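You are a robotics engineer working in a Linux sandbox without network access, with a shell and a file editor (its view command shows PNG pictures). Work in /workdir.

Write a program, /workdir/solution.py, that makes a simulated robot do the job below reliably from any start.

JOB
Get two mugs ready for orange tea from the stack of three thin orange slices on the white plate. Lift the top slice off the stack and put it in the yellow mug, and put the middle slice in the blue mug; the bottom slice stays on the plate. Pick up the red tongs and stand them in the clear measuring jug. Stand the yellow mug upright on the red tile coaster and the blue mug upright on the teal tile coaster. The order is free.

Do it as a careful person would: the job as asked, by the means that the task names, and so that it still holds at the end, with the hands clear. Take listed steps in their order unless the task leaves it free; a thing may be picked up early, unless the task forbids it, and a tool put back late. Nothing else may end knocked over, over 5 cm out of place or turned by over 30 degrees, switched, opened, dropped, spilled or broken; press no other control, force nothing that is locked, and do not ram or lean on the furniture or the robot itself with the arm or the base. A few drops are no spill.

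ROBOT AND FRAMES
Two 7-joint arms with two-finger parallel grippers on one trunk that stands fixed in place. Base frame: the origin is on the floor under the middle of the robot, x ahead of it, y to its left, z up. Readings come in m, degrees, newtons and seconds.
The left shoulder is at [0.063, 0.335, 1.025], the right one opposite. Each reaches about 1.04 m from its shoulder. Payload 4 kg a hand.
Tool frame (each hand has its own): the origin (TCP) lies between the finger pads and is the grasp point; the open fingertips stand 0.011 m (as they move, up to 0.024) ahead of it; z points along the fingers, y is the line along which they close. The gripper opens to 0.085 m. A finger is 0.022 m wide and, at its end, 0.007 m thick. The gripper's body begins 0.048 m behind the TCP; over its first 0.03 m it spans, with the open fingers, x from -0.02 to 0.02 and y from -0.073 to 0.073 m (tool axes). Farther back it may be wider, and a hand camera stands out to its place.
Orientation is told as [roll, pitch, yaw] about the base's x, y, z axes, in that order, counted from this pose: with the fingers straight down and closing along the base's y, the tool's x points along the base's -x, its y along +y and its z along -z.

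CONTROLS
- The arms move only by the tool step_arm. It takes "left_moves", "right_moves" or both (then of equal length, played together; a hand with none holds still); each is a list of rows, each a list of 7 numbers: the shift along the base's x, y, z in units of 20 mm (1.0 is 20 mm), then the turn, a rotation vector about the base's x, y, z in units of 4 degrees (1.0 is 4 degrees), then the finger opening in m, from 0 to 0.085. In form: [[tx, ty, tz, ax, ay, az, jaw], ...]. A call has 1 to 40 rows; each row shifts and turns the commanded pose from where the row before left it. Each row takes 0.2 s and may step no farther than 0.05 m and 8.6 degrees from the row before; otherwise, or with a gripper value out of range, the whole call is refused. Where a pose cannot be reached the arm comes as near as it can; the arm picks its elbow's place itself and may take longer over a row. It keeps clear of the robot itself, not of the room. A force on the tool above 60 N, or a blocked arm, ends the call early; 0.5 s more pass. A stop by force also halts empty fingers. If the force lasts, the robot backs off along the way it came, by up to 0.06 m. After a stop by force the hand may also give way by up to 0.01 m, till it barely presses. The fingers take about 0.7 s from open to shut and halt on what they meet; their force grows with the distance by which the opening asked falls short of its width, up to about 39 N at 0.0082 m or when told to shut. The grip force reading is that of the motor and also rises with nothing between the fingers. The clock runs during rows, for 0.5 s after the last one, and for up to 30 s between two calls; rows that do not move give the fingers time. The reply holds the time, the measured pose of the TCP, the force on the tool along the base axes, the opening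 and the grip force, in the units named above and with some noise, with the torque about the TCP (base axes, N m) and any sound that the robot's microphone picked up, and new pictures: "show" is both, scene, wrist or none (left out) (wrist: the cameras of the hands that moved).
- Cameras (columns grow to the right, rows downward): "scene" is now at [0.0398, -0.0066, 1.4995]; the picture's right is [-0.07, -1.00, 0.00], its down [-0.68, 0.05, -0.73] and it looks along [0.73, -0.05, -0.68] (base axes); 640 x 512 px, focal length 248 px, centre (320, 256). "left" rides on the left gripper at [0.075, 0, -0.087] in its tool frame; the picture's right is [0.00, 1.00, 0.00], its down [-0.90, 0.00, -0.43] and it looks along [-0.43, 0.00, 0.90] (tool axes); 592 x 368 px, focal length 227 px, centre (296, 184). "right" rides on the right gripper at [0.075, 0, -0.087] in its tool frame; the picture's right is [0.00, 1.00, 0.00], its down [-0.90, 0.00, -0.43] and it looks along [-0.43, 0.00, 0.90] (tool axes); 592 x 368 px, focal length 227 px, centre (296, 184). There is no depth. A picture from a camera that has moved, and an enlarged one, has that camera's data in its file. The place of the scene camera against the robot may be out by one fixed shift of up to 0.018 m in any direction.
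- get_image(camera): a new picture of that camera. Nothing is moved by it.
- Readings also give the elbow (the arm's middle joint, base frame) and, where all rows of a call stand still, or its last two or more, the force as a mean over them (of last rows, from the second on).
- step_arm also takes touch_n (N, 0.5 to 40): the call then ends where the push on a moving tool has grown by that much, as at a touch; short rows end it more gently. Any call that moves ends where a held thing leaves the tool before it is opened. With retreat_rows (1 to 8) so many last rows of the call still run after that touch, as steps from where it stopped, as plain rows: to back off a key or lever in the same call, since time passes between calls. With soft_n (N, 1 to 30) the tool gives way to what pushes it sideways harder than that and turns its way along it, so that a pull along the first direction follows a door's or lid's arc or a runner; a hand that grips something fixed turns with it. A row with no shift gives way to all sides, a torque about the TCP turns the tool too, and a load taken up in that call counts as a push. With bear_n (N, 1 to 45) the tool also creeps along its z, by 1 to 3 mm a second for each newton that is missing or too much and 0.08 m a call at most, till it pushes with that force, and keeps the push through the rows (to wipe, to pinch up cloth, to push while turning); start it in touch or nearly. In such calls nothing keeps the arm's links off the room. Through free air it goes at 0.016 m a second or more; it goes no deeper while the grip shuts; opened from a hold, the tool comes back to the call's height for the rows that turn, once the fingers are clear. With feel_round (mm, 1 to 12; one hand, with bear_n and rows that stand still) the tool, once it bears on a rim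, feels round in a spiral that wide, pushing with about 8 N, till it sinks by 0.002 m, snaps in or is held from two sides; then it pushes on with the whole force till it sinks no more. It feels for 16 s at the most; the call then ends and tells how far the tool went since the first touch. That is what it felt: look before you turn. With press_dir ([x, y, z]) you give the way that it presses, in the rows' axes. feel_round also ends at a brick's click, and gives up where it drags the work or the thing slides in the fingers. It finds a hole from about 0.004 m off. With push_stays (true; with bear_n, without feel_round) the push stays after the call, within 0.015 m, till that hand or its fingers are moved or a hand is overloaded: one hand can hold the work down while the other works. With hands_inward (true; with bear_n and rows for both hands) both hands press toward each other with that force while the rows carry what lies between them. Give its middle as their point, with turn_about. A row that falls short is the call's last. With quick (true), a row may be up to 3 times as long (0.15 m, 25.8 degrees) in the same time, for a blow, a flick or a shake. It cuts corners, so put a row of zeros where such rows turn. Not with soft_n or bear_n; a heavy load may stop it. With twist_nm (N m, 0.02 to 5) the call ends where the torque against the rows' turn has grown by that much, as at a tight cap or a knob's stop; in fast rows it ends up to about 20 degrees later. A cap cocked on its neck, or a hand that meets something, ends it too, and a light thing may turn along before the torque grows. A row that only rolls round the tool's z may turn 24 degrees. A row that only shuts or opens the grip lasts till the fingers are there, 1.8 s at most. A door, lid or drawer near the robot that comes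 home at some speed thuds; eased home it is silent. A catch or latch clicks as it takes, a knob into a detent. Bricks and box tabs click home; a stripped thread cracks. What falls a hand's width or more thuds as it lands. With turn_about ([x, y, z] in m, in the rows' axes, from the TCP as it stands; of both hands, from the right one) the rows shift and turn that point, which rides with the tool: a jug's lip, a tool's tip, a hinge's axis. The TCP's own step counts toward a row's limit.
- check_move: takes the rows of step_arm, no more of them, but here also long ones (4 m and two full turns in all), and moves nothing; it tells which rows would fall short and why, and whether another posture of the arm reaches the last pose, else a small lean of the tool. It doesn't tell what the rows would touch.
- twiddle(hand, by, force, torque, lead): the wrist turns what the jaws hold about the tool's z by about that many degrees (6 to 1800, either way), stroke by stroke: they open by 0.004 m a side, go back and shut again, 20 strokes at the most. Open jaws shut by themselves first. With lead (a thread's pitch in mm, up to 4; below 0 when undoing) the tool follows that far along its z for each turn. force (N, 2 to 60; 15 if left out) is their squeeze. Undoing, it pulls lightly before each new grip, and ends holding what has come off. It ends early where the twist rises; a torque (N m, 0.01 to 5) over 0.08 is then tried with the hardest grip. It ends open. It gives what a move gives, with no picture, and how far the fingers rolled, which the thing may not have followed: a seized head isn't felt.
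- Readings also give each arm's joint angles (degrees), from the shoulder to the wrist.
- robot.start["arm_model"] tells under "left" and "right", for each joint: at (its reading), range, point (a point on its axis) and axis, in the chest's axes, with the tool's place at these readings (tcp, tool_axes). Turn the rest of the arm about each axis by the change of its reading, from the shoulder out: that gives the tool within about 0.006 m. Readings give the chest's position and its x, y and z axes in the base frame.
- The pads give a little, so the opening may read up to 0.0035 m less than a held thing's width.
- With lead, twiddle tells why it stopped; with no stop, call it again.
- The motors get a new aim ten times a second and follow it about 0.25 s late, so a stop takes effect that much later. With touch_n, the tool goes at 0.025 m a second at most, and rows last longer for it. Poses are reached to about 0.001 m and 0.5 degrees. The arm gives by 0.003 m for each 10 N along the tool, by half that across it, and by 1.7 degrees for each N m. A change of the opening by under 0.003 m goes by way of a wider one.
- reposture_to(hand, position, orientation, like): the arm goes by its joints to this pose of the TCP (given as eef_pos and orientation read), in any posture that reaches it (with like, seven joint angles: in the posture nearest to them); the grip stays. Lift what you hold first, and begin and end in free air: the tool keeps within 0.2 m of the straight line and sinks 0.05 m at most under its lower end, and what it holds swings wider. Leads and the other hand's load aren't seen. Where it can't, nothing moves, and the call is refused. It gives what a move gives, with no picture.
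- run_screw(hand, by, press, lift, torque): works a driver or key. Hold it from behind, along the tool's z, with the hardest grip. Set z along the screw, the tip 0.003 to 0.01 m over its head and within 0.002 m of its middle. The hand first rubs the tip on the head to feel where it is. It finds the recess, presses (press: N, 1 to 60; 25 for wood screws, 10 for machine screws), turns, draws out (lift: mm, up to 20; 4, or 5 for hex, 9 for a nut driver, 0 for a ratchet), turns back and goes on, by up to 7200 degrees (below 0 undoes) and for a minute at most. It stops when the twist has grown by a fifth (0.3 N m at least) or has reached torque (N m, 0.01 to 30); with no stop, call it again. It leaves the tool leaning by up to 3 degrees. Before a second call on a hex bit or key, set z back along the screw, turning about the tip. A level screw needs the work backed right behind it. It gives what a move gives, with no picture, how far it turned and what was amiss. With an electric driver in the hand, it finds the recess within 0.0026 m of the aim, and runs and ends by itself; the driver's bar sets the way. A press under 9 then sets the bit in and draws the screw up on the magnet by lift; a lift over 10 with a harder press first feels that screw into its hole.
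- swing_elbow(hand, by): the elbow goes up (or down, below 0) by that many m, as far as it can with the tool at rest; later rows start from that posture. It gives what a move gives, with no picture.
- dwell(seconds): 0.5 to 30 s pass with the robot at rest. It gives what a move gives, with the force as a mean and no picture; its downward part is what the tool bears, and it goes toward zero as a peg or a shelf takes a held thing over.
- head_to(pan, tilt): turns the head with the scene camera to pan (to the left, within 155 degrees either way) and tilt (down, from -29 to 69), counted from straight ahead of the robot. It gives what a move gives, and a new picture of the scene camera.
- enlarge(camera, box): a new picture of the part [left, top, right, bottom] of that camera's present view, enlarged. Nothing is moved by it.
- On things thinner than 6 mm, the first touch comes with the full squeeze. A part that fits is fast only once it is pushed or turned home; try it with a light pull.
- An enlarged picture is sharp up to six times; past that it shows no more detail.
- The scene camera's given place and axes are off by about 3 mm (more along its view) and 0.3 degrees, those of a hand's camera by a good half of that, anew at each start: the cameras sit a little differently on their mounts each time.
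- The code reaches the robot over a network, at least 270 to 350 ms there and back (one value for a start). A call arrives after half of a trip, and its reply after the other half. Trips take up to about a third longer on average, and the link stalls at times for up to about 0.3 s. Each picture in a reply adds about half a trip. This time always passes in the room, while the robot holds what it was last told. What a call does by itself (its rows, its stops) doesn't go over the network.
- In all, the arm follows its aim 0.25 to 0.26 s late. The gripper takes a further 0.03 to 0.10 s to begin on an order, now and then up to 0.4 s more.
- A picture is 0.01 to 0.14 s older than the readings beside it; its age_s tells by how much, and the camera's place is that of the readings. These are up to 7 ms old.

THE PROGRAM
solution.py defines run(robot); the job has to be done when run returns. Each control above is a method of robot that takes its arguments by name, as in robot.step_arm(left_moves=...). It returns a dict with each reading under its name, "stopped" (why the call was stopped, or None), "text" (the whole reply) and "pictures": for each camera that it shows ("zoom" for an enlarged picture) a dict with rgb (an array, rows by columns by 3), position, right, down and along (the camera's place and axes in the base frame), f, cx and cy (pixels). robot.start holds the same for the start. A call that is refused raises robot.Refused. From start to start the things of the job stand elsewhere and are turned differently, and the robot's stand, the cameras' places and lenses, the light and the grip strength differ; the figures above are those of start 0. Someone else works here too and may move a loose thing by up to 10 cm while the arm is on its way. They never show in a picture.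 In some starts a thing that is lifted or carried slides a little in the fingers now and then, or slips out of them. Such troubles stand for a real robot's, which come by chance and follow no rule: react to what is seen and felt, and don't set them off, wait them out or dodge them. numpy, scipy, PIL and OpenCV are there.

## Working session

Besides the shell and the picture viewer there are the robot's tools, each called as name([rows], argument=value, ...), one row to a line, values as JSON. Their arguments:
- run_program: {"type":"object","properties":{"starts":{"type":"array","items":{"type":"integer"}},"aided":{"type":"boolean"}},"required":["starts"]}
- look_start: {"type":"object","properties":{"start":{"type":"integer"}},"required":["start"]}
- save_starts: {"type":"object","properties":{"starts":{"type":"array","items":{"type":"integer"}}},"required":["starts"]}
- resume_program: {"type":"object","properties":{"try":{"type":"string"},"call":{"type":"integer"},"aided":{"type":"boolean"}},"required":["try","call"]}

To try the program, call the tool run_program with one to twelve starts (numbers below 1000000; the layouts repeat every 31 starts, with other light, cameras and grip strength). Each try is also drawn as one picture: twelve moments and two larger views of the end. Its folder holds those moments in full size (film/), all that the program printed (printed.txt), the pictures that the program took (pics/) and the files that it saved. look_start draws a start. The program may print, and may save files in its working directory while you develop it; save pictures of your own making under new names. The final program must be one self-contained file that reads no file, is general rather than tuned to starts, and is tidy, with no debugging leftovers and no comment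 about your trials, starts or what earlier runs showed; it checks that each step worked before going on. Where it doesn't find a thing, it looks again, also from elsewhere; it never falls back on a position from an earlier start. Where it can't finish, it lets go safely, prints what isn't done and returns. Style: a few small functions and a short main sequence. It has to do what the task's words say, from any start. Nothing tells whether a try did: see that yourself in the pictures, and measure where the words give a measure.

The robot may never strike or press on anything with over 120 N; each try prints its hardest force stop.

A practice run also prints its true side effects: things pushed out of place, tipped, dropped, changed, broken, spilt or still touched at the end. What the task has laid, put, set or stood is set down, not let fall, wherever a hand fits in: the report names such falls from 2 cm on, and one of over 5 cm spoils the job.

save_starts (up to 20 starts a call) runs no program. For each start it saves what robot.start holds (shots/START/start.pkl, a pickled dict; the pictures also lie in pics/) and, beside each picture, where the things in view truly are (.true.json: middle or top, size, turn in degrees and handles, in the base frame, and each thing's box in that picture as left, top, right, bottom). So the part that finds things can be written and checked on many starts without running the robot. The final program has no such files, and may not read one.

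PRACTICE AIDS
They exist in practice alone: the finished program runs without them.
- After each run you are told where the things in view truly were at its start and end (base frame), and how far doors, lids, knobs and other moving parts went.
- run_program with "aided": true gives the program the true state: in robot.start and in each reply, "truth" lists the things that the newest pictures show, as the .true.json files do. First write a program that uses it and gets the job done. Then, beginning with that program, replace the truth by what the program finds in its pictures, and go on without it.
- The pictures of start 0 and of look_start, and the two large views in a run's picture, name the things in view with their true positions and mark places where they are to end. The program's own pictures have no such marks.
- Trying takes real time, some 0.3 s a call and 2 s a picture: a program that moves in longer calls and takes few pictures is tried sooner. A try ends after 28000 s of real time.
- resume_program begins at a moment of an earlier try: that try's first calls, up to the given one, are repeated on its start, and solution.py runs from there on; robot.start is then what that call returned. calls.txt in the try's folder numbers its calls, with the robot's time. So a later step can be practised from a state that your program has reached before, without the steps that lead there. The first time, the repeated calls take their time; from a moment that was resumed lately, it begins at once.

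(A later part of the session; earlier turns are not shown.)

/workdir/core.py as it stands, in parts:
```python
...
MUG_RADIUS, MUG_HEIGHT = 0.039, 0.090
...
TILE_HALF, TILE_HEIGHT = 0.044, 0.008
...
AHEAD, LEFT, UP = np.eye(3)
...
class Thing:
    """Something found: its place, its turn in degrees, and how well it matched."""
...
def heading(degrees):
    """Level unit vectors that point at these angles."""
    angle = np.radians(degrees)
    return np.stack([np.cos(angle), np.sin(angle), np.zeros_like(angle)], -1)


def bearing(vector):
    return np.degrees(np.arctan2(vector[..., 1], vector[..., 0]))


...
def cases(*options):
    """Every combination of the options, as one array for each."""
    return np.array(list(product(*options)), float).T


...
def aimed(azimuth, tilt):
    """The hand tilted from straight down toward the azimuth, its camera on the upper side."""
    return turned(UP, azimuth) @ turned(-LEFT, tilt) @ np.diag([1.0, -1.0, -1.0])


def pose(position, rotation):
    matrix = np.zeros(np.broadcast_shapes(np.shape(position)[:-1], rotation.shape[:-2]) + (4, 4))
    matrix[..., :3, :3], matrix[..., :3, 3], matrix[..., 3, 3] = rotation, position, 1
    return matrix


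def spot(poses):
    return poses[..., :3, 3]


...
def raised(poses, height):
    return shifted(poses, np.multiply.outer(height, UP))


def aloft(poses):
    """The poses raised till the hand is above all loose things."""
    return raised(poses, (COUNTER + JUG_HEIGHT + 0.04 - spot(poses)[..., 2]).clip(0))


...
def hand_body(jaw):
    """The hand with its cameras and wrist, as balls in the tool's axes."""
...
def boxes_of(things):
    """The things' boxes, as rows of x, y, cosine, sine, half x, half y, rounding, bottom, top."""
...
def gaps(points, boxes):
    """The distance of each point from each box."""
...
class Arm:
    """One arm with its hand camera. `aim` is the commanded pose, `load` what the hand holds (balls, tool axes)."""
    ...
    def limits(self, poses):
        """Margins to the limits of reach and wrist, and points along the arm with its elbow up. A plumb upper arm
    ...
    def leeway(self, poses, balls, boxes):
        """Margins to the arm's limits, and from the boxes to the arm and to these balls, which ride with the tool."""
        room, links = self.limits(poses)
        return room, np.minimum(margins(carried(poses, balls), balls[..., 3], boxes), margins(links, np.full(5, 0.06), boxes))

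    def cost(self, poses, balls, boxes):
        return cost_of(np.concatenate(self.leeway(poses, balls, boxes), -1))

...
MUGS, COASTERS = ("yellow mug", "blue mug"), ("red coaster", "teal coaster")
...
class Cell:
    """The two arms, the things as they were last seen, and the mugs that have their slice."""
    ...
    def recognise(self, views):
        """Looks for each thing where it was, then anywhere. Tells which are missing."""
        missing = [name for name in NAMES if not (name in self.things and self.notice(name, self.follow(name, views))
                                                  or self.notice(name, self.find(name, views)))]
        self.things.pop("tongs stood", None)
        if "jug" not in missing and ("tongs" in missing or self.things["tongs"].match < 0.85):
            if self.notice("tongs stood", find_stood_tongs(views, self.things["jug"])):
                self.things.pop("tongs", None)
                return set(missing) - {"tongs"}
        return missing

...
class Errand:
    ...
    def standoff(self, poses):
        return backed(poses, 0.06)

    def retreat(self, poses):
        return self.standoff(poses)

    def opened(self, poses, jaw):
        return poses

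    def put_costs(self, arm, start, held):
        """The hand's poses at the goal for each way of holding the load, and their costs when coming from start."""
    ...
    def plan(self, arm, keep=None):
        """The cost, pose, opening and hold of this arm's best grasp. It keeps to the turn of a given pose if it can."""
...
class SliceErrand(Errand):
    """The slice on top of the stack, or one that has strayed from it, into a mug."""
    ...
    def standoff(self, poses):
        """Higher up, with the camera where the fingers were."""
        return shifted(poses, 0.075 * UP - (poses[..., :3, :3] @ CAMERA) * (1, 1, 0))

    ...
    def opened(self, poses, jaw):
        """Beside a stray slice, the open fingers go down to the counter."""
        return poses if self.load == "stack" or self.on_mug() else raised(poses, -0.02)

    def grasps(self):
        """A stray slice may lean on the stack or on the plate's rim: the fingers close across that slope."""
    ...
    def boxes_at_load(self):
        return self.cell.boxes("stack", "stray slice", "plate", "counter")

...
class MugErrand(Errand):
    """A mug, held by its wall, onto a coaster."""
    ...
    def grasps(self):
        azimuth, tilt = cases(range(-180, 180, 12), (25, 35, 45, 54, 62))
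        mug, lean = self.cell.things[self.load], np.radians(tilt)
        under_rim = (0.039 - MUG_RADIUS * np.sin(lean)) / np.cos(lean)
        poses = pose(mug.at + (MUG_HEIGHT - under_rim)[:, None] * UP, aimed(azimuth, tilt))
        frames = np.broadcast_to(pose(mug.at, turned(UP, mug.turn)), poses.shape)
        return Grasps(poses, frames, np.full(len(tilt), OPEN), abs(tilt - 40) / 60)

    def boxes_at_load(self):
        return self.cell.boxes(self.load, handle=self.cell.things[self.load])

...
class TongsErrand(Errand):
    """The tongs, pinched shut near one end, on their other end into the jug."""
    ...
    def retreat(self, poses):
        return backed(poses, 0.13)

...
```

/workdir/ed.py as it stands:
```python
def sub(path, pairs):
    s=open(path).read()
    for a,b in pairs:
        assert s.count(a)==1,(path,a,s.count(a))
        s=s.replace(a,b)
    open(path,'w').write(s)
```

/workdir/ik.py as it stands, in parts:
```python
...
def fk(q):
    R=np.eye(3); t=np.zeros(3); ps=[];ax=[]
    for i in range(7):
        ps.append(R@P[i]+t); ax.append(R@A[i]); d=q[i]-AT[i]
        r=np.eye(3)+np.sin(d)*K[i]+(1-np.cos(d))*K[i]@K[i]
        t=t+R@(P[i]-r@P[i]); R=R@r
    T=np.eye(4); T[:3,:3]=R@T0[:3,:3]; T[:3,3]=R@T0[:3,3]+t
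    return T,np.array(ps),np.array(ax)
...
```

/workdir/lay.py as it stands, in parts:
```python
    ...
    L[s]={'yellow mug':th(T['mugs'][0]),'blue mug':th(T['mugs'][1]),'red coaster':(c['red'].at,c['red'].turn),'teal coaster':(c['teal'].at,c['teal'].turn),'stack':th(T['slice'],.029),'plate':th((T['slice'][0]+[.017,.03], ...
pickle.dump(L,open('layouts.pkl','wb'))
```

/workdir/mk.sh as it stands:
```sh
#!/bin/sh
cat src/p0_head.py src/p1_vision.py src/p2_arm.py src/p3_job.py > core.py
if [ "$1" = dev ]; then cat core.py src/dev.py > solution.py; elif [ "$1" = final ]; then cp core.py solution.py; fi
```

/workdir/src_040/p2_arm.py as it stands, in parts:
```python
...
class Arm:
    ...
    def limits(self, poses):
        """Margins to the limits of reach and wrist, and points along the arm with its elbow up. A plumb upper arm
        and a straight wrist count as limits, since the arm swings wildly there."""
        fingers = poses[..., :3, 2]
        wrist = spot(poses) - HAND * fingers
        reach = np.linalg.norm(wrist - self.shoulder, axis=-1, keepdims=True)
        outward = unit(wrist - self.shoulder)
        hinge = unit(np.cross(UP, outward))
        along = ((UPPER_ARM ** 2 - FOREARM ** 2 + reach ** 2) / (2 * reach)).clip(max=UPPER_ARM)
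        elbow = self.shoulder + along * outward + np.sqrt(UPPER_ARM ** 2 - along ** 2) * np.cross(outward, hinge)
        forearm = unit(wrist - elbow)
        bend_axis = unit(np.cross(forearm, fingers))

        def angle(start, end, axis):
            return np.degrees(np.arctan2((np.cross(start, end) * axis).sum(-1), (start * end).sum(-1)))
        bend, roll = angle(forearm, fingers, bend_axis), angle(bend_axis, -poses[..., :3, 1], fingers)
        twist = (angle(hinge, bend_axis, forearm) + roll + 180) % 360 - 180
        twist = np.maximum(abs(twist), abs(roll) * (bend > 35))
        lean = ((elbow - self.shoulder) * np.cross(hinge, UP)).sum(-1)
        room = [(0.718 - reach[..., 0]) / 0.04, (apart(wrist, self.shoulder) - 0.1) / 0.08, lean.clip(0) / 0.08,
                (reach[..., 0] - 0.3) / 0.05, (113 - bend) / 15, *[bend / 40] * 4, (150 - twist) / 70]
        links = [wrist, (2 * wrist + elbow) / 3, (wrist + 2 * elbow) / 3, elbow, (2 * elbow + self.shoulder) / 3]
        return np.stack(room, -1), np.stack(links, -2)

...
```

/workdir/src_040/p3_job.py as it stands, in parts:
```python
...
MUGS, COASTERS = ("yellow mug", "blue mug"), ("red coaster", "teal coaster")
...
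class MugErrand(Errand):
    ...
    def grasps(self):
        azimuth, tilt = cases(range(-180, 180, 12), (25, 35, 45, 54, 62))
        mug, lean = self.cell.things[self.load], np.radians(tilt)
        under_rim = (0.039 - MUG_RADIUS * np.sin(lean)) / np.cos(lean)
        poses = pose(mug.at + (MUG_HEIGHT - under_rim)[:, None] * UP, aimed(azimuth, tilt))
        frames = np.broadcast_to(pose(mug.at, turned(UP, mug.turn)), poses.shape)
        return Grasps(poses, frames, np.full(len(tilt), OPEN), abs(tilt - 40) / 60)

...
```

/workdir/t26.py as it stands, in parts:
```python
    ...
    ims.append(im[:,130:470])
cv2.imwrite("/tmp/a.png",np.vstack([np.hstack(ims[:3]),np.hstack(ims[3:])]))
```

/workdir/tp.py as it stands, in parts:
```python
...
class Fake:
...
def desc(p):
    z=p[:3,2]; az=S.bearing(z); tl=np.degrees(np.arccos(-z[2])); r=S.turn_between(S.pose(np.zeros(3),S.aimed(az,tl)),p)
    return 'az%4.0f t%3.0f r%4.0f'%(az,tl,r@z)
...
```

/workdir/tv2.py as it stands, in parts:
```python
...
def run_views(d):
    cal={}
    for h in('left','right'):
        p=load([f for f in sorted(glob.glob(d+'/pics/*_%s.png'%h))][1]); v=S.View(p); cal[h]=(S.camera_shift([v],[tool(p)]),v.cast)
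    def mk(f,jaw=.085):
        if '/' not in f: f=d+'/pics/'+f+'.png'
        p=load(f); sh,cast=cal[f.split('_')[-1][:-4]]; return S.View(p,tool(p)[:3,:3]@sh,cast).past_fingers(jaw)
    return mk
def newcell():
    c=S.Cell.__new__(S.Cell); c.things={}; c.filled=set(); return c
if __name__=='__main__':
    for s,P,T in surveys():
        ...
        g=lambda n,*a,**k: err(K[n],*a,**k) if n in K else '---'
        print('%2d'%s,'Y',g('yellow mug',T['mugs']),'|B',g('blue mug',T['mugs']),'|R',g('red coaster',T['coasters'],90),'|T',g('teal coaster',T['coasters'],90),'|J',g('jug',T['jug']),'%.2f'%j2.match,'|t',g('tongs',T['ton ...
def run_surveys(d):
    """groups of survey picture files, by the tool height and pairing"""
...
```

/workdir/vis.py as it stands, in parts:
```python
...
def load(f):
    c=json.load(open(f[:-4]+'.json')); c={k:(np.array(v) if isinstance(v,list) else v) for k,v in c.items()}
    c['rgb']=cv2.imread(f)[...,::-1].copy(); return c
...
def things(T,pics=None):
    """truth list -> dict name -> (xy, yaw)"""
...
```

```bash
cd /workdir && cat > lay2.py <<'E'
from tv2 import *
import pickle
L=pickle.load(open('layouts.pkl','rb'))
for s in range(20,31):
    d='runs/040_start%d'%s; mk=run_views(d); vs=[mk(f) for f in run_surveys(d)[0][:0] or [d+'/pics/%03d_%s.png'%(n,h) for n in sorted({int(f.split('/')[-1][:3]) for f in glob.glob(d+'/pics/*_left.png')})[1:4] for h in ('left','right')]]
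    c=newcell(); miss=c.recognise(vs)
    L[s]={k:(v.at,float(v.turn)) for k,v in c.things.items()}
    print(s,miss,' '.join('%s(%.3f %.3f %.0f m%.2f)'%(k[:3],*v.at[:2],v.turn,v.match) for k,v in c.things.items()),flush=True)
pickle.dump(L,open('layouts.pkl','wb'))
import matplotlib
E
python3 lay2.py 2>&1 | tail -14
cat > plotlay.py <<'E'
import pickle,core as S,numpy as np,cv2,sys
L=pickle.load(open('layouts.pkl','rb'))
col={'yellow mug':(0,220,255),'blue mug':(255,80,0),'red coaster':(0,0,255),'teal coaster':(160,160,0),'stack':(0,140,255),'plate':(200,200,200),'jug':(255,200,150),'tongs':(60,60,200),'tray':(40,60,90),'tongs stood':(60,60,200)}
def draw(M,tag,step=.005):
    x,y=np.mgrid[1.13:.38:-step,.85:-.7:-step]; pts=np.stack([x,y,0*x],-1).reshape(-1,3); im=np.full((len(pts),3),255,np.uint8)
    for k in sorted(M,key=lambda k:list(col).index(k),reverse=True):
        b=S.boxes_of({k:S.Thing(*M[k])}); b[:,7]=-1; im[S.gaps(pts,b).min(1)<=0]=col[k]
    im=np.ascontiguousarray(im.reshape(x.shape+(3,))); cv2.putText(im,str(tag),(280,140),0,.5,(0,0,0)); im[-1]=0; im[:,-1]=0; im[-8:,int(.85/step)]=0
    return im
if __name__=='__main__':
    ims=[draw(L[s],s) for s in L]; ims.append(ims[0]*0)
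    cv2.imwrite('/tmp/a.png',np.vstack([np.hstack(ims[i:i+4]) for i in range(0,32,4)]))
E
python3 plotlay.py
```

```text
21 ['stray slice'] tra(0.698 0.528 0 m0.56) yel(0.645 0.056 -180 m0.78) blu(0.548 -0.107 96 m0.77) red(0.970 0.102 6 m0.77) tea(0.802 -0.025 40 m0.85) sta(0.735 -0.308 0 m0.90) pla(0.751 -0.276 0 m0.71) jug(0.664 0.227 -168 m0.75) ton(0.903 0.298 -161 m0.93)
22 ['stray slice'] tra(0.702 0.476 0 m0.67) yel(0.559 0.068 -132 m0.74) blu(0.479 -0.185 60 m0.67) red(0.798 -0.177 38 m0.79) tea(0.703 -0.010 15 m0.80) sta(0.560 -0.451 0 m0.90) pla(0.577 -0.420 0 m0.68) jug(0.462 0.257 18 m0.68) ton(0.760 0.234 5 m0.96)
23 ['stray slice'] tra(0.702 0.472 0 m0.83) yel(0.517 0.052 -52 m0.77) blu(0.525 -0.234 -172 m0.76) red(0.821 -0.183 30 m0.87) tea(0.771 -0.379 64 m0.88) sta(0.559 -0.453 0 m0.90) pla(0.577 -0.423 0 m0.69) jug(0.631 0.218 147 m0.92) ton(0.856 0.067 -166 m0.95)
24 ['stray slice'] tra(0.706 0.428 0 m0.83) yel(0.439 -0.062 16 m0.80) blu(0.533 -0.189 -172 m0.80) red(0.706 -0.054 70 m0.87) tea(0.829 -0.216 62 m0.88) sta(0.560 -0.467 0 m0.90) pla(0.577 -0.438 0 m0.69) jug(0.508 0.134 -180 m0.74) ton(0.825 0.161 -123 m0.97)
25 ['stray slice'] tra(0.702 0.476 0 m0.62) yel(0.470 0.074 -8 m0.77) blu(0.500 -0.140 124 m0.73) red(0.750 -0.052 71 m0.83) tea(0.751 -0.231 56 m0.81) sta(0.527 -0.360 0 m0.91) pla(0.544 -0.330 0 m0.73) jug(0.482 0.299 174 m0.63) ton(0.751 0.291 20 m0.96)
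26 ['stray slice'] tra(0.706 0.472 0 m0.71) yel(0.471 0.077 -116 m0.77) blu(0.528 -0.087 172 m0.76) red(0.737 0.041 64 m0.83) tea(0.726 -0.192 66 m0.76) sta(0.498 -0.359 0 m0.92) pla(0.514 -0.330 0 m0.71) jug(0.454 0.316 93 m0.55) ton(0.620 0.302 89 m0.95)
27 ['stray slice'] tra(0.702 0.428 0 m0.61) yel(0.565 0.023 -16 m0.79) blu(0.519 -0.130 -104 m0.70) red(0.876 -0.187 66 m0.80) tea(0.872 -0.016 45 m0.79) sta(0.628 -0.412 0 m0.91) pla(0.646 -0.381 0 m0.66) jug(0.511 0.316 -132 m0.58) ton(0.752 0.244 144 m0.96)
28 ['stray slice'] tra(0.710 0.528 0 m0.67) yel(0.497 0.080 -160 m0.82) blu(0.544 -0.062 164 m0.79) red(0.776 0.032 6 m0.85) tea(0.707 -0.101 13 m0.81) sta(0.525 -0.308 0 m0.91) pla(0.544 -0.279 0 m0.72) jug(0.492 0.418 87 m0.55) ton(0.595 0.260 -173 m0.95)
29 ['stray slice'] tra(0.706 0.476 0 m0.88) yel(0.558 -0.008 -168 m0.75) blu(0.441 -0.296 -76 m0.75) red(0.797 -0.210 73 m0.85) tea(0.767 -0.541 45 m0.85) sta(0.560 -0.535 0 m0.84) pla(0.577 -0.501 0 m0.66) jug(0.524 0.340 -42 m0.64) ton(0.810 0.135 152 m0.96)
30 ['stray slice'] tra(0.698 0.480 0 m0.72) yel(0.434 0.012 -8 m0.81) blu(0.485 -0.143 -168 m0.75) red(0.740 0.001 43 m0.82) tea(0.773 -0.271 68 m0.80) sta(0.494 -0.361 0 m0.91) pla(0.511 -0.330 0 m0.69) jug(0.652 0.321 51 m0.67) ton(0.561 0.150 164 m0.96)
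Traceback (most recent call last):
  File "/workdir/lay2.py", line 10, in <module>
    import matplotlib
ModuleNotFoundError: No module named 'matplotlib'
```

View /tmp/a.png

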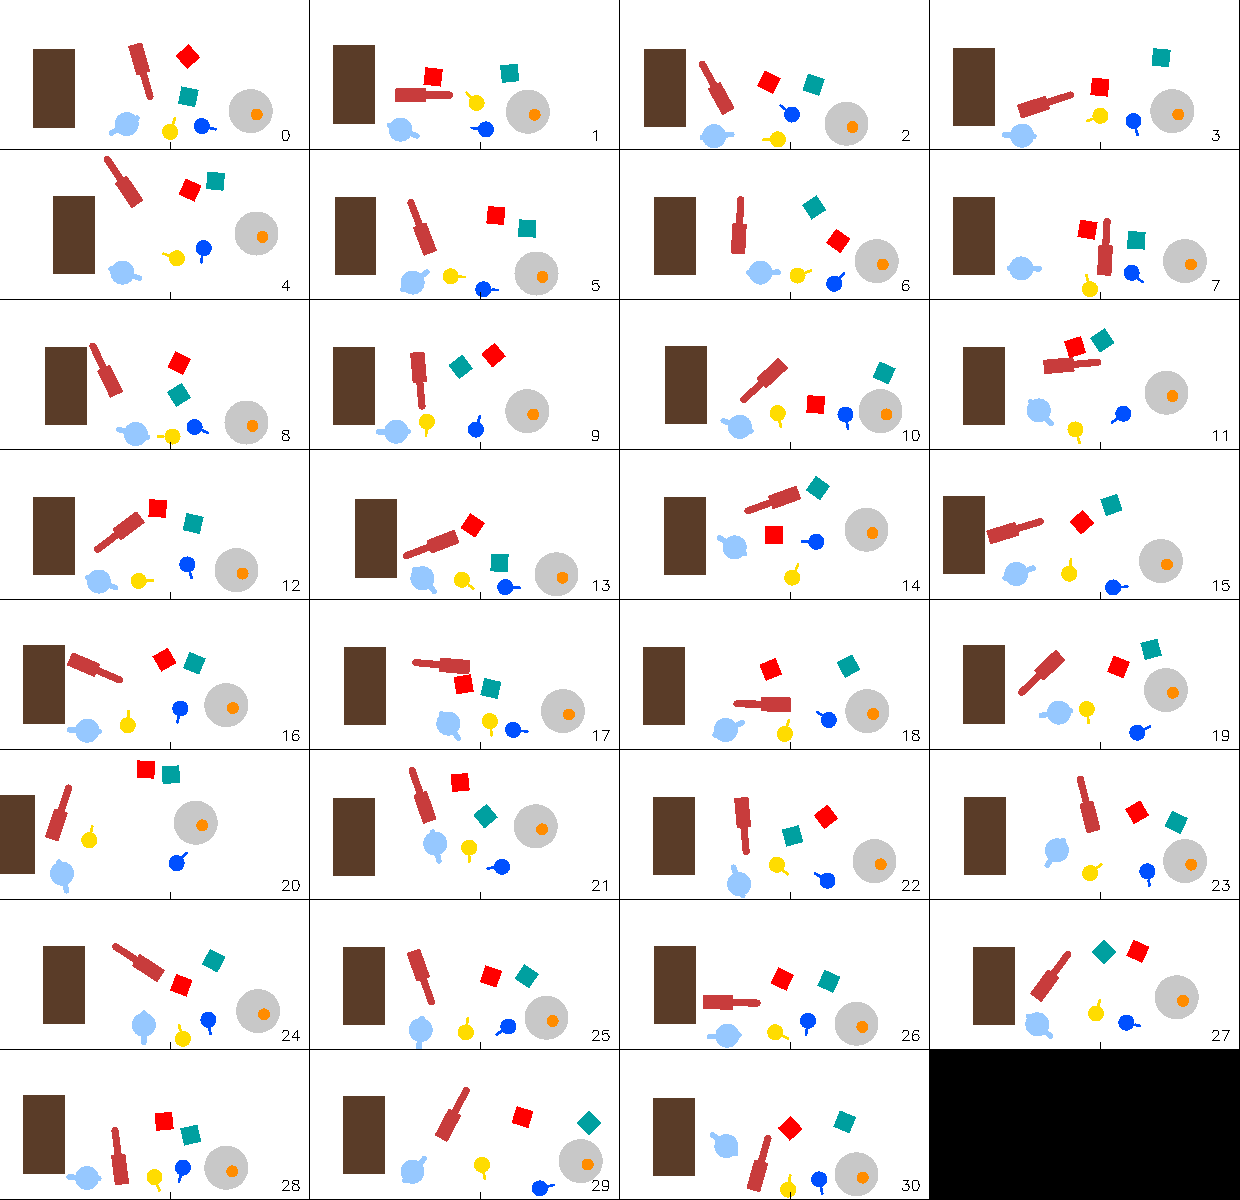

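```bash
cd /workdir && cat > t28.py <<'E'
import pickle,numpy as np
from core import *
from tp import Fake,desc
L=pickle.load(open('layouts.pkl','rb'))
def mk(s):
    cell=Cell.__new__(Cell); cell.arms=[Arm(Fake(),h) for h in('left','right')]; cell.filled=set()
    cell.things={k:Thing(v[0].copy(),v[1]) for k,v in (L[s] if not isinstance(s,dict) else s).items()}; return cell
if __name__=="__main__":
    print({k:(np.round(v[0][:2],3).tolist(),v[1]) for k,v in L[20].items()})
    cell=mk(21); e=TongsErrand(cell,'tongs','jug',''); arm=cell.arms[0]
    g=e.grasps(); B=e.boxes_at_load(); hands=np.array([hand_body(j) for j in g.jaws])[:,None]; so=e.standoff(g.poses)
    P=np.stack([e.opened(g.poses,g.jaws),raised(g.poses,e.lift),so,aloft(so)],1)
    room,clear=arm.leeway(P,hands,B)
    C=cases((-0.065, -0.04, 0.025, 0.055), range(-5, 56, 10), (-1, -0.5, 0, 0.5, 1),(0, 180), range(-40, 41, 20)).T
    worst=np.minimum(room[...,0].min(1)*.04,clear.min((1,2))*.03)-1*(g.costs>50)
    for i in np.argsort(-worst)[:8]:
        held=np.linalg.inv(g.poses[i])@g.frames[i]
        print(C[i],'own %.1f'%g.costs[i],'reach',np.round(room[i,:,0]*40),'clear',np.round(clear[i].min(1)*30),clear[i].min(0).argmin(),'room',np.round(room[i].min(),2),'put %.1f'%e.put_costs(arm,g.poses[i],held)[1].min())
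    cell=mk(20)
    for name in COASTERS:
      for arm in cell.arms:
        at=cell.things[name].at; az=bearing(at-arm.shoulder); out=[]
        for tilt in (54,62,70,76,82,88):
            for z in (.045,):
                p=pose(at+(TILE_HEIGHT+.07)*UP,aimed(az,tilt)); out.append('%d:%.3f/%.3f'%(tilt,*[.718-arm.limits(q)[0][0]*.04 for q in(p,raised(p,.032))]))
        print(name,arm.side,'az%.0f'%az,*out)
E
python3 t28.py; python3 - <<'E'
import sys; sys.path.insert(0,'/workdir')
import os; os.chdir('/workdir')
import ik,numpy as np
T,ps,ax=ik.fk(np.zeros(7)); print(np.round(ps,4),T[:3,3]); print(np.degrees(ik.LIM))
E
```

```text
{'tray': ([0.71, 0.676], 0.0), 'yellow mug': ([0.681, 0.406], -12.0), 'blue mug': ([0.566, -0.03], -44.0), 'red coaster': ([1.035, 0.123], -2.0), 'teal coaster': ([1.009, -0.002], 3.5), 'stack': ([0.756, -0.158], 0.0), 'plate': ([0.769, -0.126], 0.0), 'jug': ([0.514, 0.542], -165.0), 'tongs': ([0.814, 0.552], 161.62306209252952)}
[  0.055  25.      0.      0.    -20.   ] own 5.6 reach [48. 37. 51. 22.] clear [14. 14. 19. 74.] 12 room 0.54 put 52.5
[  0.055  25.     -0.5     0.    -20.   ] own 5.9 reach [50. 39. 53. 24.] clear [13. 19. 27. 75.] 14 room 0.61 put 52.5
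[ 2.5e-02  3.5e+01 -5.0e-01  0.0e+00 -2.0e+01] own 5.6 reach [79. 69. 96. 67.] clear [12. 35. 20. 79.] 14 room 0.81 put 52.4
[ 2.5e-02  3.5e+01  0.0e+00  0.0e+00 -2.0e+01] own 5.3 reach [77. 67. 94. 64.] clear [16. 31. 10. 75.] 11 room 0.82 put 52.4
[  0.055  25.     -1.      0.    -20.   ] own 6.6 reach [51. 41. 55. 26.] clear [ 9. 26. 34. 78.] 14 room 0.66 put 52.5
[ 0.055 25.    -0.5    0.     0.   ] own 1.9 reach [50. 39. 52. 24.] clear [ 9. 10. 17. 85.] 12 room 0.59 put 52.4
[ 0.055 25.    -1.     0.     0.   ] own 2.6 reach [64. 53. 70. 41.] clear [ 9.  9. 17. 83.] 12 room 1.02 put 52.4
[ 0.025 25.    -1.     0.    20.   ] own 6.4 reach [34. 23. 40. 12.] clear [ 8. 33. 17. 83.] 14 room 0.31 put 51.9
red coaster left az-12 54:0.752/0.758 62:0.725/0.729 70:0.705/0.707 76:0.694/0.695 82:0.689/0.688 88:0.688/0.686
red coaster right az25 54:0.831/0.836 62:0.804/0.808 70:0.784/0.786 76:0.774/0.775 82:0.768/0.768 88:0.768/0.766
teal coaster left az-20 54:0.762/0.767 62:0.735/0.738 70:0.714/0.716 76:0.704/0.705 82:0.698/0.698 88:0.698/0.695
teal coaster right az19 54:0.760/0.766 62:0.733/0.737 70:0.713/0.715 76:0.703/0.703 82:0.697/0.696 88:0.696/0.694
[[0.06   0.33   0.8966]
 [0.06   0.3354 1.025 ]
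 [0.06   0.3418 1.2354]
 [0.06   0.3354 1.4457]
 [0.06   0.329  1.6542]
 [0.06   0.3289 1.7601]
 [0.0599 0.3286 1.9275]] [0.05990545 0.32862553 2.06956223]
[[-175.  175.]
 [-126.  126.]
 [-175.  175.]
 [   2.  145.]
 [-175.  175.]
 [-117.  117.]
 [-175.  175.]]
```

```bash
cd /workdir && cat > t29.py <<'E'
from t28 import *
import time
np.set_printoptions(suppress=True,linewidth=200)
cell=mk(21); e=TongsErrand(cell,'tongs','jug',''); arm=cell.arms[0]
g=e.grasps(); C=cases((-0.065, -0.04, 0.025, 0.055), range(-5, 56, 10), (-1, -0.5, 0, 0.5, 1),(0, 180), range(-40, 41, 20)).T
B=e.boxes_at_load(); hands=np.array([hand_body(j) for j in g.jaws])[:,None]; so=e.standoff(g.poses)
P=np.stack([e.opened(g.poses,g.jaws),raised(g.poses,e.lift),so,aloft(so)],1)
c=g.costs+arm.cost(P,hands,B)@(1,.5,.3,.3); ok=np.flatnonzero(c<25); print(len(ok),sorted({tuple(C[i][[0,1,3]].tolist()) for i in ok}))
for key in ((.025,25,0,0,0),(.025,35,0,0,0)):
    i=np.flatnonzero((C==key).all(1))[0]; held=np.linalg.inv(g.poses[i])@g.frames[i]; print(key,c[i])
    places,costs=e.put_costs(arm,g.poses[i],held)
    for k in np.argsort(costs)[:6]:
        p=places[k]; print(' ',desc(p),'%.1f'%costs[k],*['| reach %.3f twist %.0f bend %.0f'%(.718-.04*r[0],150-70*r[-1],40*r[-2]) for r in [arm.limits(q)[0] for q in (p,raised(p,e.entry),aloft(e.retreat(p)))]])
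for e in (SliceErrand(cell,'stack','yellow mug',''),MugErrand(cell,'yellow mug','red coaster',''),e):
    t=time.time(); e.plan(arm); print(type(e).__name__,time.time()-t)
E
python3 t29.py; python3 tq.py | awk '{print}' > tq.out; grep "tongs" tq.out | cut -c1-175
```

```text
22 [(0.025, 25.0, 0.0), (0.025, 35.0, 0.0), (0.025, 45.0, 0.0), (0.055, 25.0, 0.0), (0.055, 35.0, 0.0)]
(0.025, 25, 0, 0, 0) 83.32023858284006
  az -75 t 48 r 180 52.0 | reach 0.606 twist 130 bend 75 | reach 0.696 twist 153 bend 97 | reach 0.646 twist 132 bend 92
  az -60 t 48 r 180 52.3 | reach 0.556 twist 139 bend 60 | reach 0.654 twist 155 bend 80 | reach 0.578 twist 138 bend 75
  az  60 t 48 r 180 52.7 | reach 0.624 twist 127 bend 81 | reach 0.713 twist 154 bend 103 | reach 0.671 twist 132 bend 98
  az  45 t 48 r-180 53.1 | reach 0.574 twist 136 bend 65 | reach 0.669 twist 154 bend 86 | reach 0.602 twist 135 bend 81
  az  30 t 48 r-180 53.8 | reach 0.528 twist 146 bend 49 | reach 0.630 twist 159 bend 70 | reach 0.538 twist 144 bend 65
  az -90 t 48 r 180 55.1 | reach 0.657 twist 123 bend 91 | reach 0.741 twist 169 bend 119 | reach 0.715 twist 136 bend 111
(0.025, 35, 0, 0, 0) 33.270350758422865
  az -60 t 38 r-180 52.3 | reach 0.589 twist 140 bend 63 | reach 0.693 twist 155 bend 90 | reach 0.622 twist 140 bend 80
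  az -75 t 38 r-180 52.8 | reach 0.627 twist 130 bend 76 | reach 0.725 twist 154 bend 107 | reach 0.674 twist 133 bend 95
  az  45 t 38 r-180 53.3 | reach 0.603 twist 136 bend 68 | reach 0.704 twist 154 bend 96 | reach 0.640 twist 137 bend 85
  az  30 t 38 r-180 53.9 | reach 0.568 twist 147 bend 54 | reach 0.675 twist 159 bend 82 | reach 0.592 twist 147 bend 71
  az  60 t 38 r-180 54.5 | reach 0.642 twist 126 bend 82 | reach 0.738 twist 162 bend 118 | reach 0.694 twist 132 bend 102
  az -90 t 38 r-180 106.7 | reach 0.668 twist 121 bend 91 | reach 0.761 twist 157 bend 122 | reach 0.729 twist 136 bend 116
SliceErrand 0.16747283935546875
MugErrand 0.05110335350036621
TongsErrand 0.11826300621032715
0 tongs jug l 2.2 az  16 t 25 r  -0 | az  60 t 48 r 180 rise 0.29 len 0.54 xmin 0.57 tips roll 0 | J2 47 J3 24 J5 55 J6 30 J7 92 gap 0.15 clear 0.034 0.009 0.4s
1 tongs jug l 2.8 az -90 t 25 r 180 | az -60 t 48 r  -0 rise 0.29 len 0.56 xmin 0.45 HINGE roll -0 | J2 49 J3 22 J5 48 J6 34 J7 115 gap 0.11 clear 0.025 -0.000 0.4s
2 tongs jug l 2.7 az  29 t 25 r   0 | az -75 t 48 r 180 rise 0.29 len 0.41 xmin 0.46 HINGE roll 0 | J2 35 J3 13 J5 45 J6 34 J7 78 gap 0.14 clear 0.035 0.010 0.4s
3 tongs jug l 2.6 az -72 t 25 r   0 | az  75 t 48 r 180 rise 0.29 len 0.39 xmin 0.46 HINGE roll 0 | J2 39 J3 42 J5 53 J6 29 J7 90 gap 0.12 clear 0.034 0.009 0.4s
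4 tongs jug l 5.1 az  28 t 45 r  -9 | az -75 t 28 r-180 rise 0.33 len 0.79 xmin 0.52 HINGE roll 6 | J2 68 J3 18 J5 29 J6 29 J7 132 gap 0.10 clear 0.039 0.014 0.5s
5 tongs jug l 2.5 az  21 t 25 r  -0 | az -75 t 48 r 180 rise 0.29 len 0.54 xmin 0.49 HINGE roll 0 | J2 40 J3 9 J5 45 J6 30 J7 82 gap 0.14 clear 0.039 0.014 0.5s
6 tongs jug l 2.9 az  -3 t 25 r   0 | az -90 t 48 r-180 rise 0.29 len 0.54 xmin 0.58 HINGE roll 0 | J2 43 J3 15 J5 44 J6 30 J7 105 gap 0.14 clear 0.026 0.001 0.5s
7 tongs jug l 2.9 az  -3 t 25 r   0 | az -60 t 48 r 180 rise 0.29 len 0.87 xmin 0.43 HINGE roll 0 | J2 41 J3 14 J5 51 J6 30 J7 101 gap 0.18 clear 0.029 0.004 0.5s
8 tongs jug l 2.9 az  26 t 25 r   0 | az  45 t 48 r-180 rise 0.29 len 0.59 xmin 0.52 HINGE roll 0 | J2 47 J3 29 J5 61 J6 29 J7 86 gap 0.17 clear 0.020 0.000 0.4s
9 tongs jug l 2.3 az   5 t 25 r  -0 | az  90 t 48 r-180 rise 0.29 len 0.51 xmin 0.53 tips roll 0 | J2 36 J3 23 J5 55 J6 30 J7 89 gap 0.15 clear 0.024 -0.001 0.4s
10 tongs jug l 2.0 az -47 t 25 r   0 | az  60 t 48 r 180 rise 0.29 len 0.41 xmin 0.51 tips roll 0 | J2 42 J3 32 J5 53 J6 30 J7 84 gap 0.14 clear 0.028 0.003 0.5s
11 tongs jug l 4.7 az -66 t 37 r-157 | az -45 t 38 r  -0 rise 0.30 len 0.54 xmin 0.54 HINGE roll 14 | J2 60 J3 36 J5 30 J6 34 J7 86 gap 0.11 clear 0.001 0.000 0.5s
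12 tongs jug l 2.2 az -53 t 25 r   0 | az -75 t 48 r 180 rise 0.29 len 0.41 xmin 0.48 tips roll 0 | J2 43 J3 34 J5 48 J6 29 J7 79 gap 0.11 clear 0.029 0.004 0.5s
13 tongs jug l 3.5 az -69 t 15 r   0 | az -75 t 58 r 180 rise 0.29 len 0.35 xmin 0.49 tips roll 0 | J2 41 J3 35 J5 57 J6 29 J7 80 gap 0.11 clear 0.022 -0.000 0.6s
14 tongs jug l 4.2 az -61 t 46 r-167 | az  15 t 28 r  -0 rise 0.30 len 0.44 xmin 0.66 tips roll 9 | J2 65 J3 26 J5 42 J6 33 J7 99 gap 0.05 clear 0.027 0.002 0.5s
15 tongs jug l 4.2 az  45 t 11 r 118 | az -45 t 68 r  -0 rise 0.29 len 0.56 xmin 0.53 tips roll -9 | J2 55 J3 72 J5 46 J6 30 J7 115 gap 0.18 clear 0.018 0.000 0.5s
16 tongs jug l 2.7 az  67 t 35 r  -0 | az  90 t 38 r 180 rise 0.30 len 0.47 xmin 0.48 tips roll 0 | J2 58 J3 19 J5 41 J6 30 J7 86 gap 0.20 clear 0.026 0.001 0.5s
17 tongs jug l 5.0 az -61 t 31 r-142 | az -75 t 48 r  -0 rise 0.31 len 0.93 xmin 0.55 tips roll 19 | J2 60 J3 66 J5 48 J6 33 J7 85 gap 0.11 clear 0.035 0.010 0.6s
18 tongs jug l 2.3 az -91 t 15 r   0 | az  60 t 58 r-180 rise 0.29 len 0.57 xmin 0.58 tips roll 0 | J2 53 J3 43 J5 62 J6 30 J7 90 gap 0.17 clear 0.025 0.000 0.5s
19 tongs jug l 2.2 az -46 t 25 r   0 | az  60 t 48 r 180 rise 0.29 len 0.42 xmin 0.58 tips roll 0 | J2 47 J3 31 J5 52 J6 29 J7 90 gap 0.10 clear 0.035 0.010 0.5s
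20 tongs jug l 3.0 az -18 t 25 r   0 | az 105 t 48 r 180 rise 0.29 len 0.46 xmin 0.54 HINGE roll 0 | J2 59 J3 22 J5 52 J6 31 J7 86 gap 0.11 clear 0.035 0.010 0.6s
21 tongs jug l 54.5  !!! no plan
22 tongs jug l 2.1 az   5 t 25 r  -0 | az -90 t 48 r 180 rise 0.29 len 0.64 xmin 0.45 tips roll 0 | J2 40 J3 15 J5 46 J6 30 J7 97 gap 0.14 clear 0.039 0.014 0.5s
23 tongs jug l 3.9 az  14 t 35 r   0 | az  45 t 38 r-180 rise 0.30 len 0.64 xmin 0.52 HINGE roll 0 | J2 59 J3 20 J5 49 J6 29 J7 111 gap 0.15 clear 0.039 0.014 0.5s
24 tongs jug l 4.8 az  38 t 37 r 157 | az -75 t 38 r  -0 rise 0.30 len 0.70 xmin 0.52 HINGE roll -14 | J2 62 J3 48 J5 52 J6 27 J7 84 gap 0.12 clear 0.021 0.000 0.5s
25 tongs jug l 2.0 az  20 t 25 r  -0 | az -75 t 48 r 180 rise 0.29 len 0.66 xmin 0.48 tips roll 0 | J2 43 J3 10 J5 50 J6 30 J7 94 gap 0.14 clear 0.024 -0.001 0.5s
26 tongs jug l 2.3 az  89 t 25 r 180 | az  60 t 48 r  -0 rise 0.29 len 0.38 xmin 0.46 tips roll -0 | J2 48 J3 29 J5 52 J6 30 J7 118 gap 0.18 clear 0.025 0.000 0.5s
27 tongs jug l 3.0 az -36 t 25 r  -0 | az -75 t 48 r-180 rise 0.29 len 0.58 xmin 0.50 HINGE roll 0 | J2 46 J3 28 J5 50 J6 30 J7 92 gap 0.12 clear 0.025 0.000 0.5s
28 tongs jug l 3.0 az   7 t 15 r  -0 | az  90 t 58 r 180 rise 0.29 len 0.64 xmin 0.59 HINGE roll 0 | J2 53 J3 17 J5 61 J6 30 J7 86 gap 0.17 clear 0.039 0.014 0.5s
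29 tongs jug l 2.6 az -28 t 25 r  -0 | az  75 t 48 r 180 rise 0.29 len 0.63 xmin 0.60 HINGE roll 0 | J2 51 J3 22 J5 53 J6 30 J7 95 gap 0.15 clear 0.033 0.008 0.5s
30 tongs jug l 2.9 az 164 t  5 r 180 | az -45 t 68 r  -0 rise 0.29 len 0.50 xmin 0.55 tips roll -0 | J2 48 J3 42 J5 71 J6 31 J7 124 gap 0.08 clear 0.039 0.014 0.5s
```

```bash
cd /workdir && cat mv.py | head -30; python3 mv.py 2>&1 | tail -50 | cut -c1-150
```

```text
import glob,re,numpy as np
for f in sorted(glob.glob('runs/0*/log.txt')):
    L=open(f).read().split('\n'); known={}; calls=[]; err=''
    for l in L:
        m=re.match(r'(\d+) t(\d+) ([lr]) (\d+) (\w*) \[([^\]]*)\].* g (\d+)',l)
        if m: calls.append((int(m[1]),m[5],np.array(m[6].split(),float),int(m[7])))
        if l.startswith('ERRAND'): err=l[7:]
        m=re.match(r'\s+T ([a-z ]+) \[([^\]]*)\] yaw (\S+) tilt (\S+)',l)
        if m:
            n=m[1]; c=np.array(m[2].split(','),float); ks=known.setdefault(n,[])
            cap={"orange slice":3,"mug":2,"tile coaster":2}.get(n,1)
            if len(ks)>=cap:
                i=int(np.argmin([np.linalg.norm(k-c) for k in ks])); old=ks[i]; d=np.linalg.norm((old-c)[:2]); ks[i]=c
                if n!='orange slice' and .025<d<.12 and abs(old[2]-c[2])<.003 and calls and (calls[-1][3]==0 or n in('measuring jug','tile coaster','plate') or 'slice' in err) :
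                    ds=[np.linalg.norm(k[2]-old) for k in calls[-4:]]
                    print(f[5:-8],n,'%.3f'%d,'|',err,'|',[(k[0],k[1],round(x,2)) for k,x in zip(calls[-4:],map(float,ds))])
            else: ks.append(c)
007_start2 measuring jug 0.060 | the tongs in the jug | [(128, '', 0.67), (129, '', 0.67), (130, '', 1.02), (131, '', 0.19)]
008_start0 measuring jug 0.030 | the tongs in the jug | [(99, '', 0.59), (109, '', 0.11), (111, 'look', 0.11), (112, '', 0.09)]
008_start14 mug 0.060 | the blue mug on the teal coaster | [(24, '', 0.32), (25, 'look', 0.32), (26, '', 0.67), (36, '', 0.11)]
008_start6 tongs 0.071 | the tongs in the jug | [(94, '', 1.0), (104, '', 0.14), (106, 'look', 0.14), (107, '', 0.08)]
008_start8 measuring jug 0.058 | the blue mug on the teal coaster | [(71, '', 0.42), (72, '', 0.42), (73, '', 0.85), (83, '', 0.27)]
009_start15 measuring jug 0.057 | the yellow mug on the red coaster | [(83, '', 0.54), (84, '', 0.55), (85, '', 0.52), (93, '', 0.28)]
010_start44 tongs 0.086 | the tongs in the jug | [(119, 'look', 0.19), (120, 'touch', 0.12), (121, 'look', 0.12), (122, '', 0.07)]
018_start9 measuring jug 0.067 | a slice in the yellow mug | [(61, '', 0.19), (62, 'look', 0.19), (63, '', 0.19), (64, '', 0.5)]
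030_start67 tongs 0.052 | the tongs in the jug | [(122, 'look', 0.18), (123, 'touch', 0.12), (124, 'look', 0.12), (125, '', 0.06)]
030_start67 measuring jug 0.057 | the tongs in the jug | [(129, '', 0.24), (130, '', 0.32), (131, 'look', 0.32), (132, '', 0.29)]
030_start70 mug 0.036 | the blue mug on the teal coaster | [(102, 'touch', 0.03), (103, '', 0.03), (104, '', 0.07), (105, '', 0.06)]
030_start75 tongs 0.064 | the tongs in the jug | [(156, 'look', 0.18), (157, 'touch', 0.12), (158, 'look', 0.12), (159, '', 0.07)]
031_start104 tongs 0.087 |  | [(10, 'look', 0.18), (11, 'touch', 0.12), (12, 'look', 0.12), (13, '', 0.06)]
031_start107 tongs 0.069 |  | [(55, 'look', 0.21), (56, 'touch', 0.15), (57, 'look', 0.15), (58, '', 0.07)]
031_start96 tongs 0.067 |  | [(10, 'look', 0.18), (11, 'touch', 0.12), (12, 'look', 0.12), (13, '', 0.09)]
031_start99 tongs 0.065 |  | [(10, 'look', 0.18), (11, 'touch', 0.12), (12, 'look', 0.12), (13, '', 0.08)]
031_start99 tongs 0.051 |  | [(12, 'look', 0.14), (13, '', 0.11), (14, 'touch', 0.1), (15, '', 0.1)]
032_start102 tongs 0.057 | the tongs in the jug | [(10, 'look', 0.19), (11, 'touch', 0.12), (12, 'look', 0.12), (13, '', 0.07)]
032_start107 measuring jug 0.081 | the tongs in the jug | [(8, '', 0.24)]
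033_start110 tongs 0.027 | the tongs in the jug | [(134, 'look', 0.24), (135, '', 0.22), (137, 'touch', 0.05), (138, '', 0.05)]
033_start136 tile coaster 0.081 | the blue mug on the teal coaster | [(104, '', 0.23), (105, '', 0.18), (106, 'look', 0.18), (107, '', 0.11)]
038_start142 tongs 0.054 | the tongs in the jug | [(167, 'look', 0.18), (168, 'touch', 0.12), (169, 'look', 0.12), (170, '', 0.07)]
038_start163 tongs 0.053 | the tongs in the jug | [(130, 'look', 0.18), (131, 'touch', 0.12), (132, 'look', 0.12), (133, '', 0.06)]
039_start166 measuring jug 0.055 | the yellow mug on the red coaster | [(153, '', 0.47), (154, '', 0.49), (155, '', 1.18), (163, '', 0.25)]
```

```bash
cd /workdir && python3 - <<'E'
from ed import sub
sub('src/p2_arm.py',[("(150 - twist) / 70","(160 - twist) / 80")])
sub('src/p3_job.py',[("(25, 35, 45, 54, 62))","(25, 35, 45, 54, 62, 70, 77))"),
("under_rim = (0.039 - MUG_RADIUS * np.sin(lean)) / np.cos(lean)","under_rim = ((0.039 - MUG_RADIUS * np.sin(lean)) / np.cos(lean)).clip(0.012)")])
E
./mk.sh; python3 tq.py 20 21 | cut -c1-190
cat > tr.py <<'E'
"""plan-only feasibility under single moves"""
from t28 import *
import sys
x,y=np.mgrid[.35:1.15:.01,-.7:.8:.01]; pts=np.stack([x,y,0*x],-1).reshape(-1,3)
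def foot(k,v,m):
    b=boxes_of({k:Thing(*v)}); b[:,7]=-1; return gaps(pts,b).min(1)<=m
def moved(M,k,rng):
    others=np.any([foot(n,v,0.) for n,v in M.items() if n not in(k,'stack')],0)
    for _ in range(50):
        v=(M[k][0]+rng.uniform(.05,.09)*heading(rng.uniform(0,360)),M[k][1]+rng.uniform(-5,5)); f=foot(k,v,.008)
        if not (f&others).any() and pts[f][:,0].min()>.39 and pts[f][:,0].max()<1.12: return {**M,k:v}
def grasp_exists(e):
    g=e.grasps(); B=e.boxes_at_load(); hands=np.array([hand_body(j) for j in g.jaws])[:,None]; so=e.standoff(g.poses)
    P=np.stack([e.opened(g.poses,g.jaws),raised(g.poses,e.lift),so,aloft(so)],1)
    return min((g.costs+a.cost(P,hands,B)@(1,.5,.3,.3)).min() for a in e.cell.arms)
def check(M,tag):
    cell=mk(M); slices=[SliceErrand(cell,'stack',m,'') for m in MUGS]; mugs=[MugErrand(cell,m,c,'') for m,c in zip(MUGS,COASTERS)]
    mugs.sort(key=lambda e:-cell.things[e.goal].at[0]); todo=slices+mugs+[TongsErrand(cell,'tongs','jug','')]; out=[]
    while todo:
        for e in todo:
            arm,pl=min(((a,e.plan(a)) for a in cell.arms),key=lambda c:c[1][0])
            if pl[0]<50: break
        else: out+=['NO %s>%s (%.0f, grasp %.0f)'%(e.load,e.goal,min(e.plan(a)[0] for a in cell.arms),grasp_exists(e)) for e in todo]; break
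        if pl[0]>25: out.append('tight %s %.0f'%(e.load,pl[0]))
        todo.remove(e); P,c=e.put_costs(arm,pl[1],pl[3]); f=P[np.argmin(c)]@pl[3]
        if isinstance(e,MugErrand): cell.things[e.load]=Thing(spot(f),bearing(f[:3,0]))
        if isinstance(e,TongsErrand): cell.things['tongs stood']=cell.things['jug']; del cell.things['tongs']
    if out: print(tag,*out,flush=True)
if __name__=='__main__':
    n=0
    for s in list(L)[int(sys.argv[1])::2]:
        rng=np.random.default_rng(s); check(L[s],'%d as is'%s)
        for k in ('tongs','tongs','tongs','jug','jug','jug',*MUGS,*COASTERS):
            M=moved(L[s],k,rng)
            if M: n+=1; check(M,'%d %s %s'%(s,k,np.round(M[k][0][:2],2)))
    print(n,'cases')
E
(OMP_NUM_THREADS=1 python3 tr.py 0 > tr0.out & OMP_NUM_THREADS=1 python3 tr.py 1 > tr1.out; wait); cat tr0.out tr1.out | cut -c1-200
```

```text
20 stack yellow l 83.3  !!! no plan
20 stack blue m r 0.9 az -15 t 20 r  -0 | az -15 t 20 r   0 rise 0.07 len 0.46 xmin 0.51 | J2 51 J3 9 J5 23 J6 30 J7 65 gap 0.23 clear 0.025 0.000 0.6s
20 yellow red co l 6.8 az  36 t 70 r   0 | az -24 t 70 r   0 rise 0.00 len 0.56 xmin 0.82 | J2 77 J3 86 J5 84 J6 -32 J7 117 gap 0.13 clear 0.032 0.007 0.5s
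20 blue m teal c r 5.9 az -48 t 77 r  -0 | az   8 t 77 r  -0 rise 0.00 len 0.51 xmin 0.69 | J2 77 J3 54 J5 134 J6 7 J7 152 gap 0.09 clear 0.027 0.002 0.4s (back short)
20 tongs jug l 2.8 az -18 t 25 r   0 | az  90 t 48 r-180 rise 0.29 len 0.55 xmin 0.60 HINGE roll 0 | J2 58 J3 22 J5 54 J6 31 J7 92 gap 0.11 clear 0.025 -0.000 0.5s
21 stack yellow r 0.7 az  15 t 10 r   0 | az  15 t 18 r  -0 rise 0.07 len 0.43 xmin 0.65 | J2 51 J3 19 J5 18 J6 31 J7 29 gap 0.23 clear 0.024 -0.001 0.6s
21 stack blue m r 0.6 az -30 t 10 r   0 | az -30 t 10 r   0 rise 0.08 len 0.42 xmin 0.63 | J2 52 J3 7 J5 16 J6 31 J7 69 gap 0.23 clear 0.021 0.000 0.6s
21 yellow red co l 2.5 az  24 t 54 r   0 | az  -0 t 54 r   0 rise 0.00 len 0.35 xmin 0.75 | J2 67 J3 29 J5 54 J6 28 J7 109 gap 0.08 clear 0.032 0.007 0.5s
21 blue m teal c r 0.3 az  72 t 35 r   0 | az  48 t 35 r   0 rise 0.00 len 0.27 xmin 0.62 | J2 54 J3 56 J5 24 J6 30 J7 79 gap 0.22 clear 0.032 0.007 0.4s
21 tongs jug l 4.2 az   5 t 26 r -16 | az -75 t 48 r 180 rise 0.29 len 0.58 xmin 0.63 HINGE roll 7 | J2 61 J3 22 J5 36 J6 31 J7 109 gap 0.13 clear 0.029 0.004 0.5s
14 tongs [0.82 0.02] tight tongs 42
14 red coaster [0.74 0.16] NO tongs>jug (110, grasp 109)
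20 as is NO stack>yellow mug (237, grasp 0)
20 tongs [0.75 0.57] NO stack>yellow mug (237, grasp 0)
20 tongs [0.87 0.55] NO stack>yellow mug (237, grasp 0)
20 tongs [0.77 0.5 ] NO stack>yellow mug (237, grasp 0)
20 jug [0.57 0.57] NO stack>yellow mug (237, grasp 0)
20 jug [0.55 0.47] NO stack>yellow mug (237, grasp 0)
20 jug [0.57 0.58] NO stack>yellow mug (237, grasp 0)
20 blue mug [ 0.51 -0.08] NO stack>yellow mug (237, grasp 0)
20 red coaster [0.99 0.16] NO stack>yellow mug (137, grasp 0)
20 teal coaster [ 0.98 -0.07] NO stack>yellow mug (237, grasp 0)
160 cases
19 jug [0.52 0.16] NO yellow mug>red coaster (103, grasp 102)
150 cases
```

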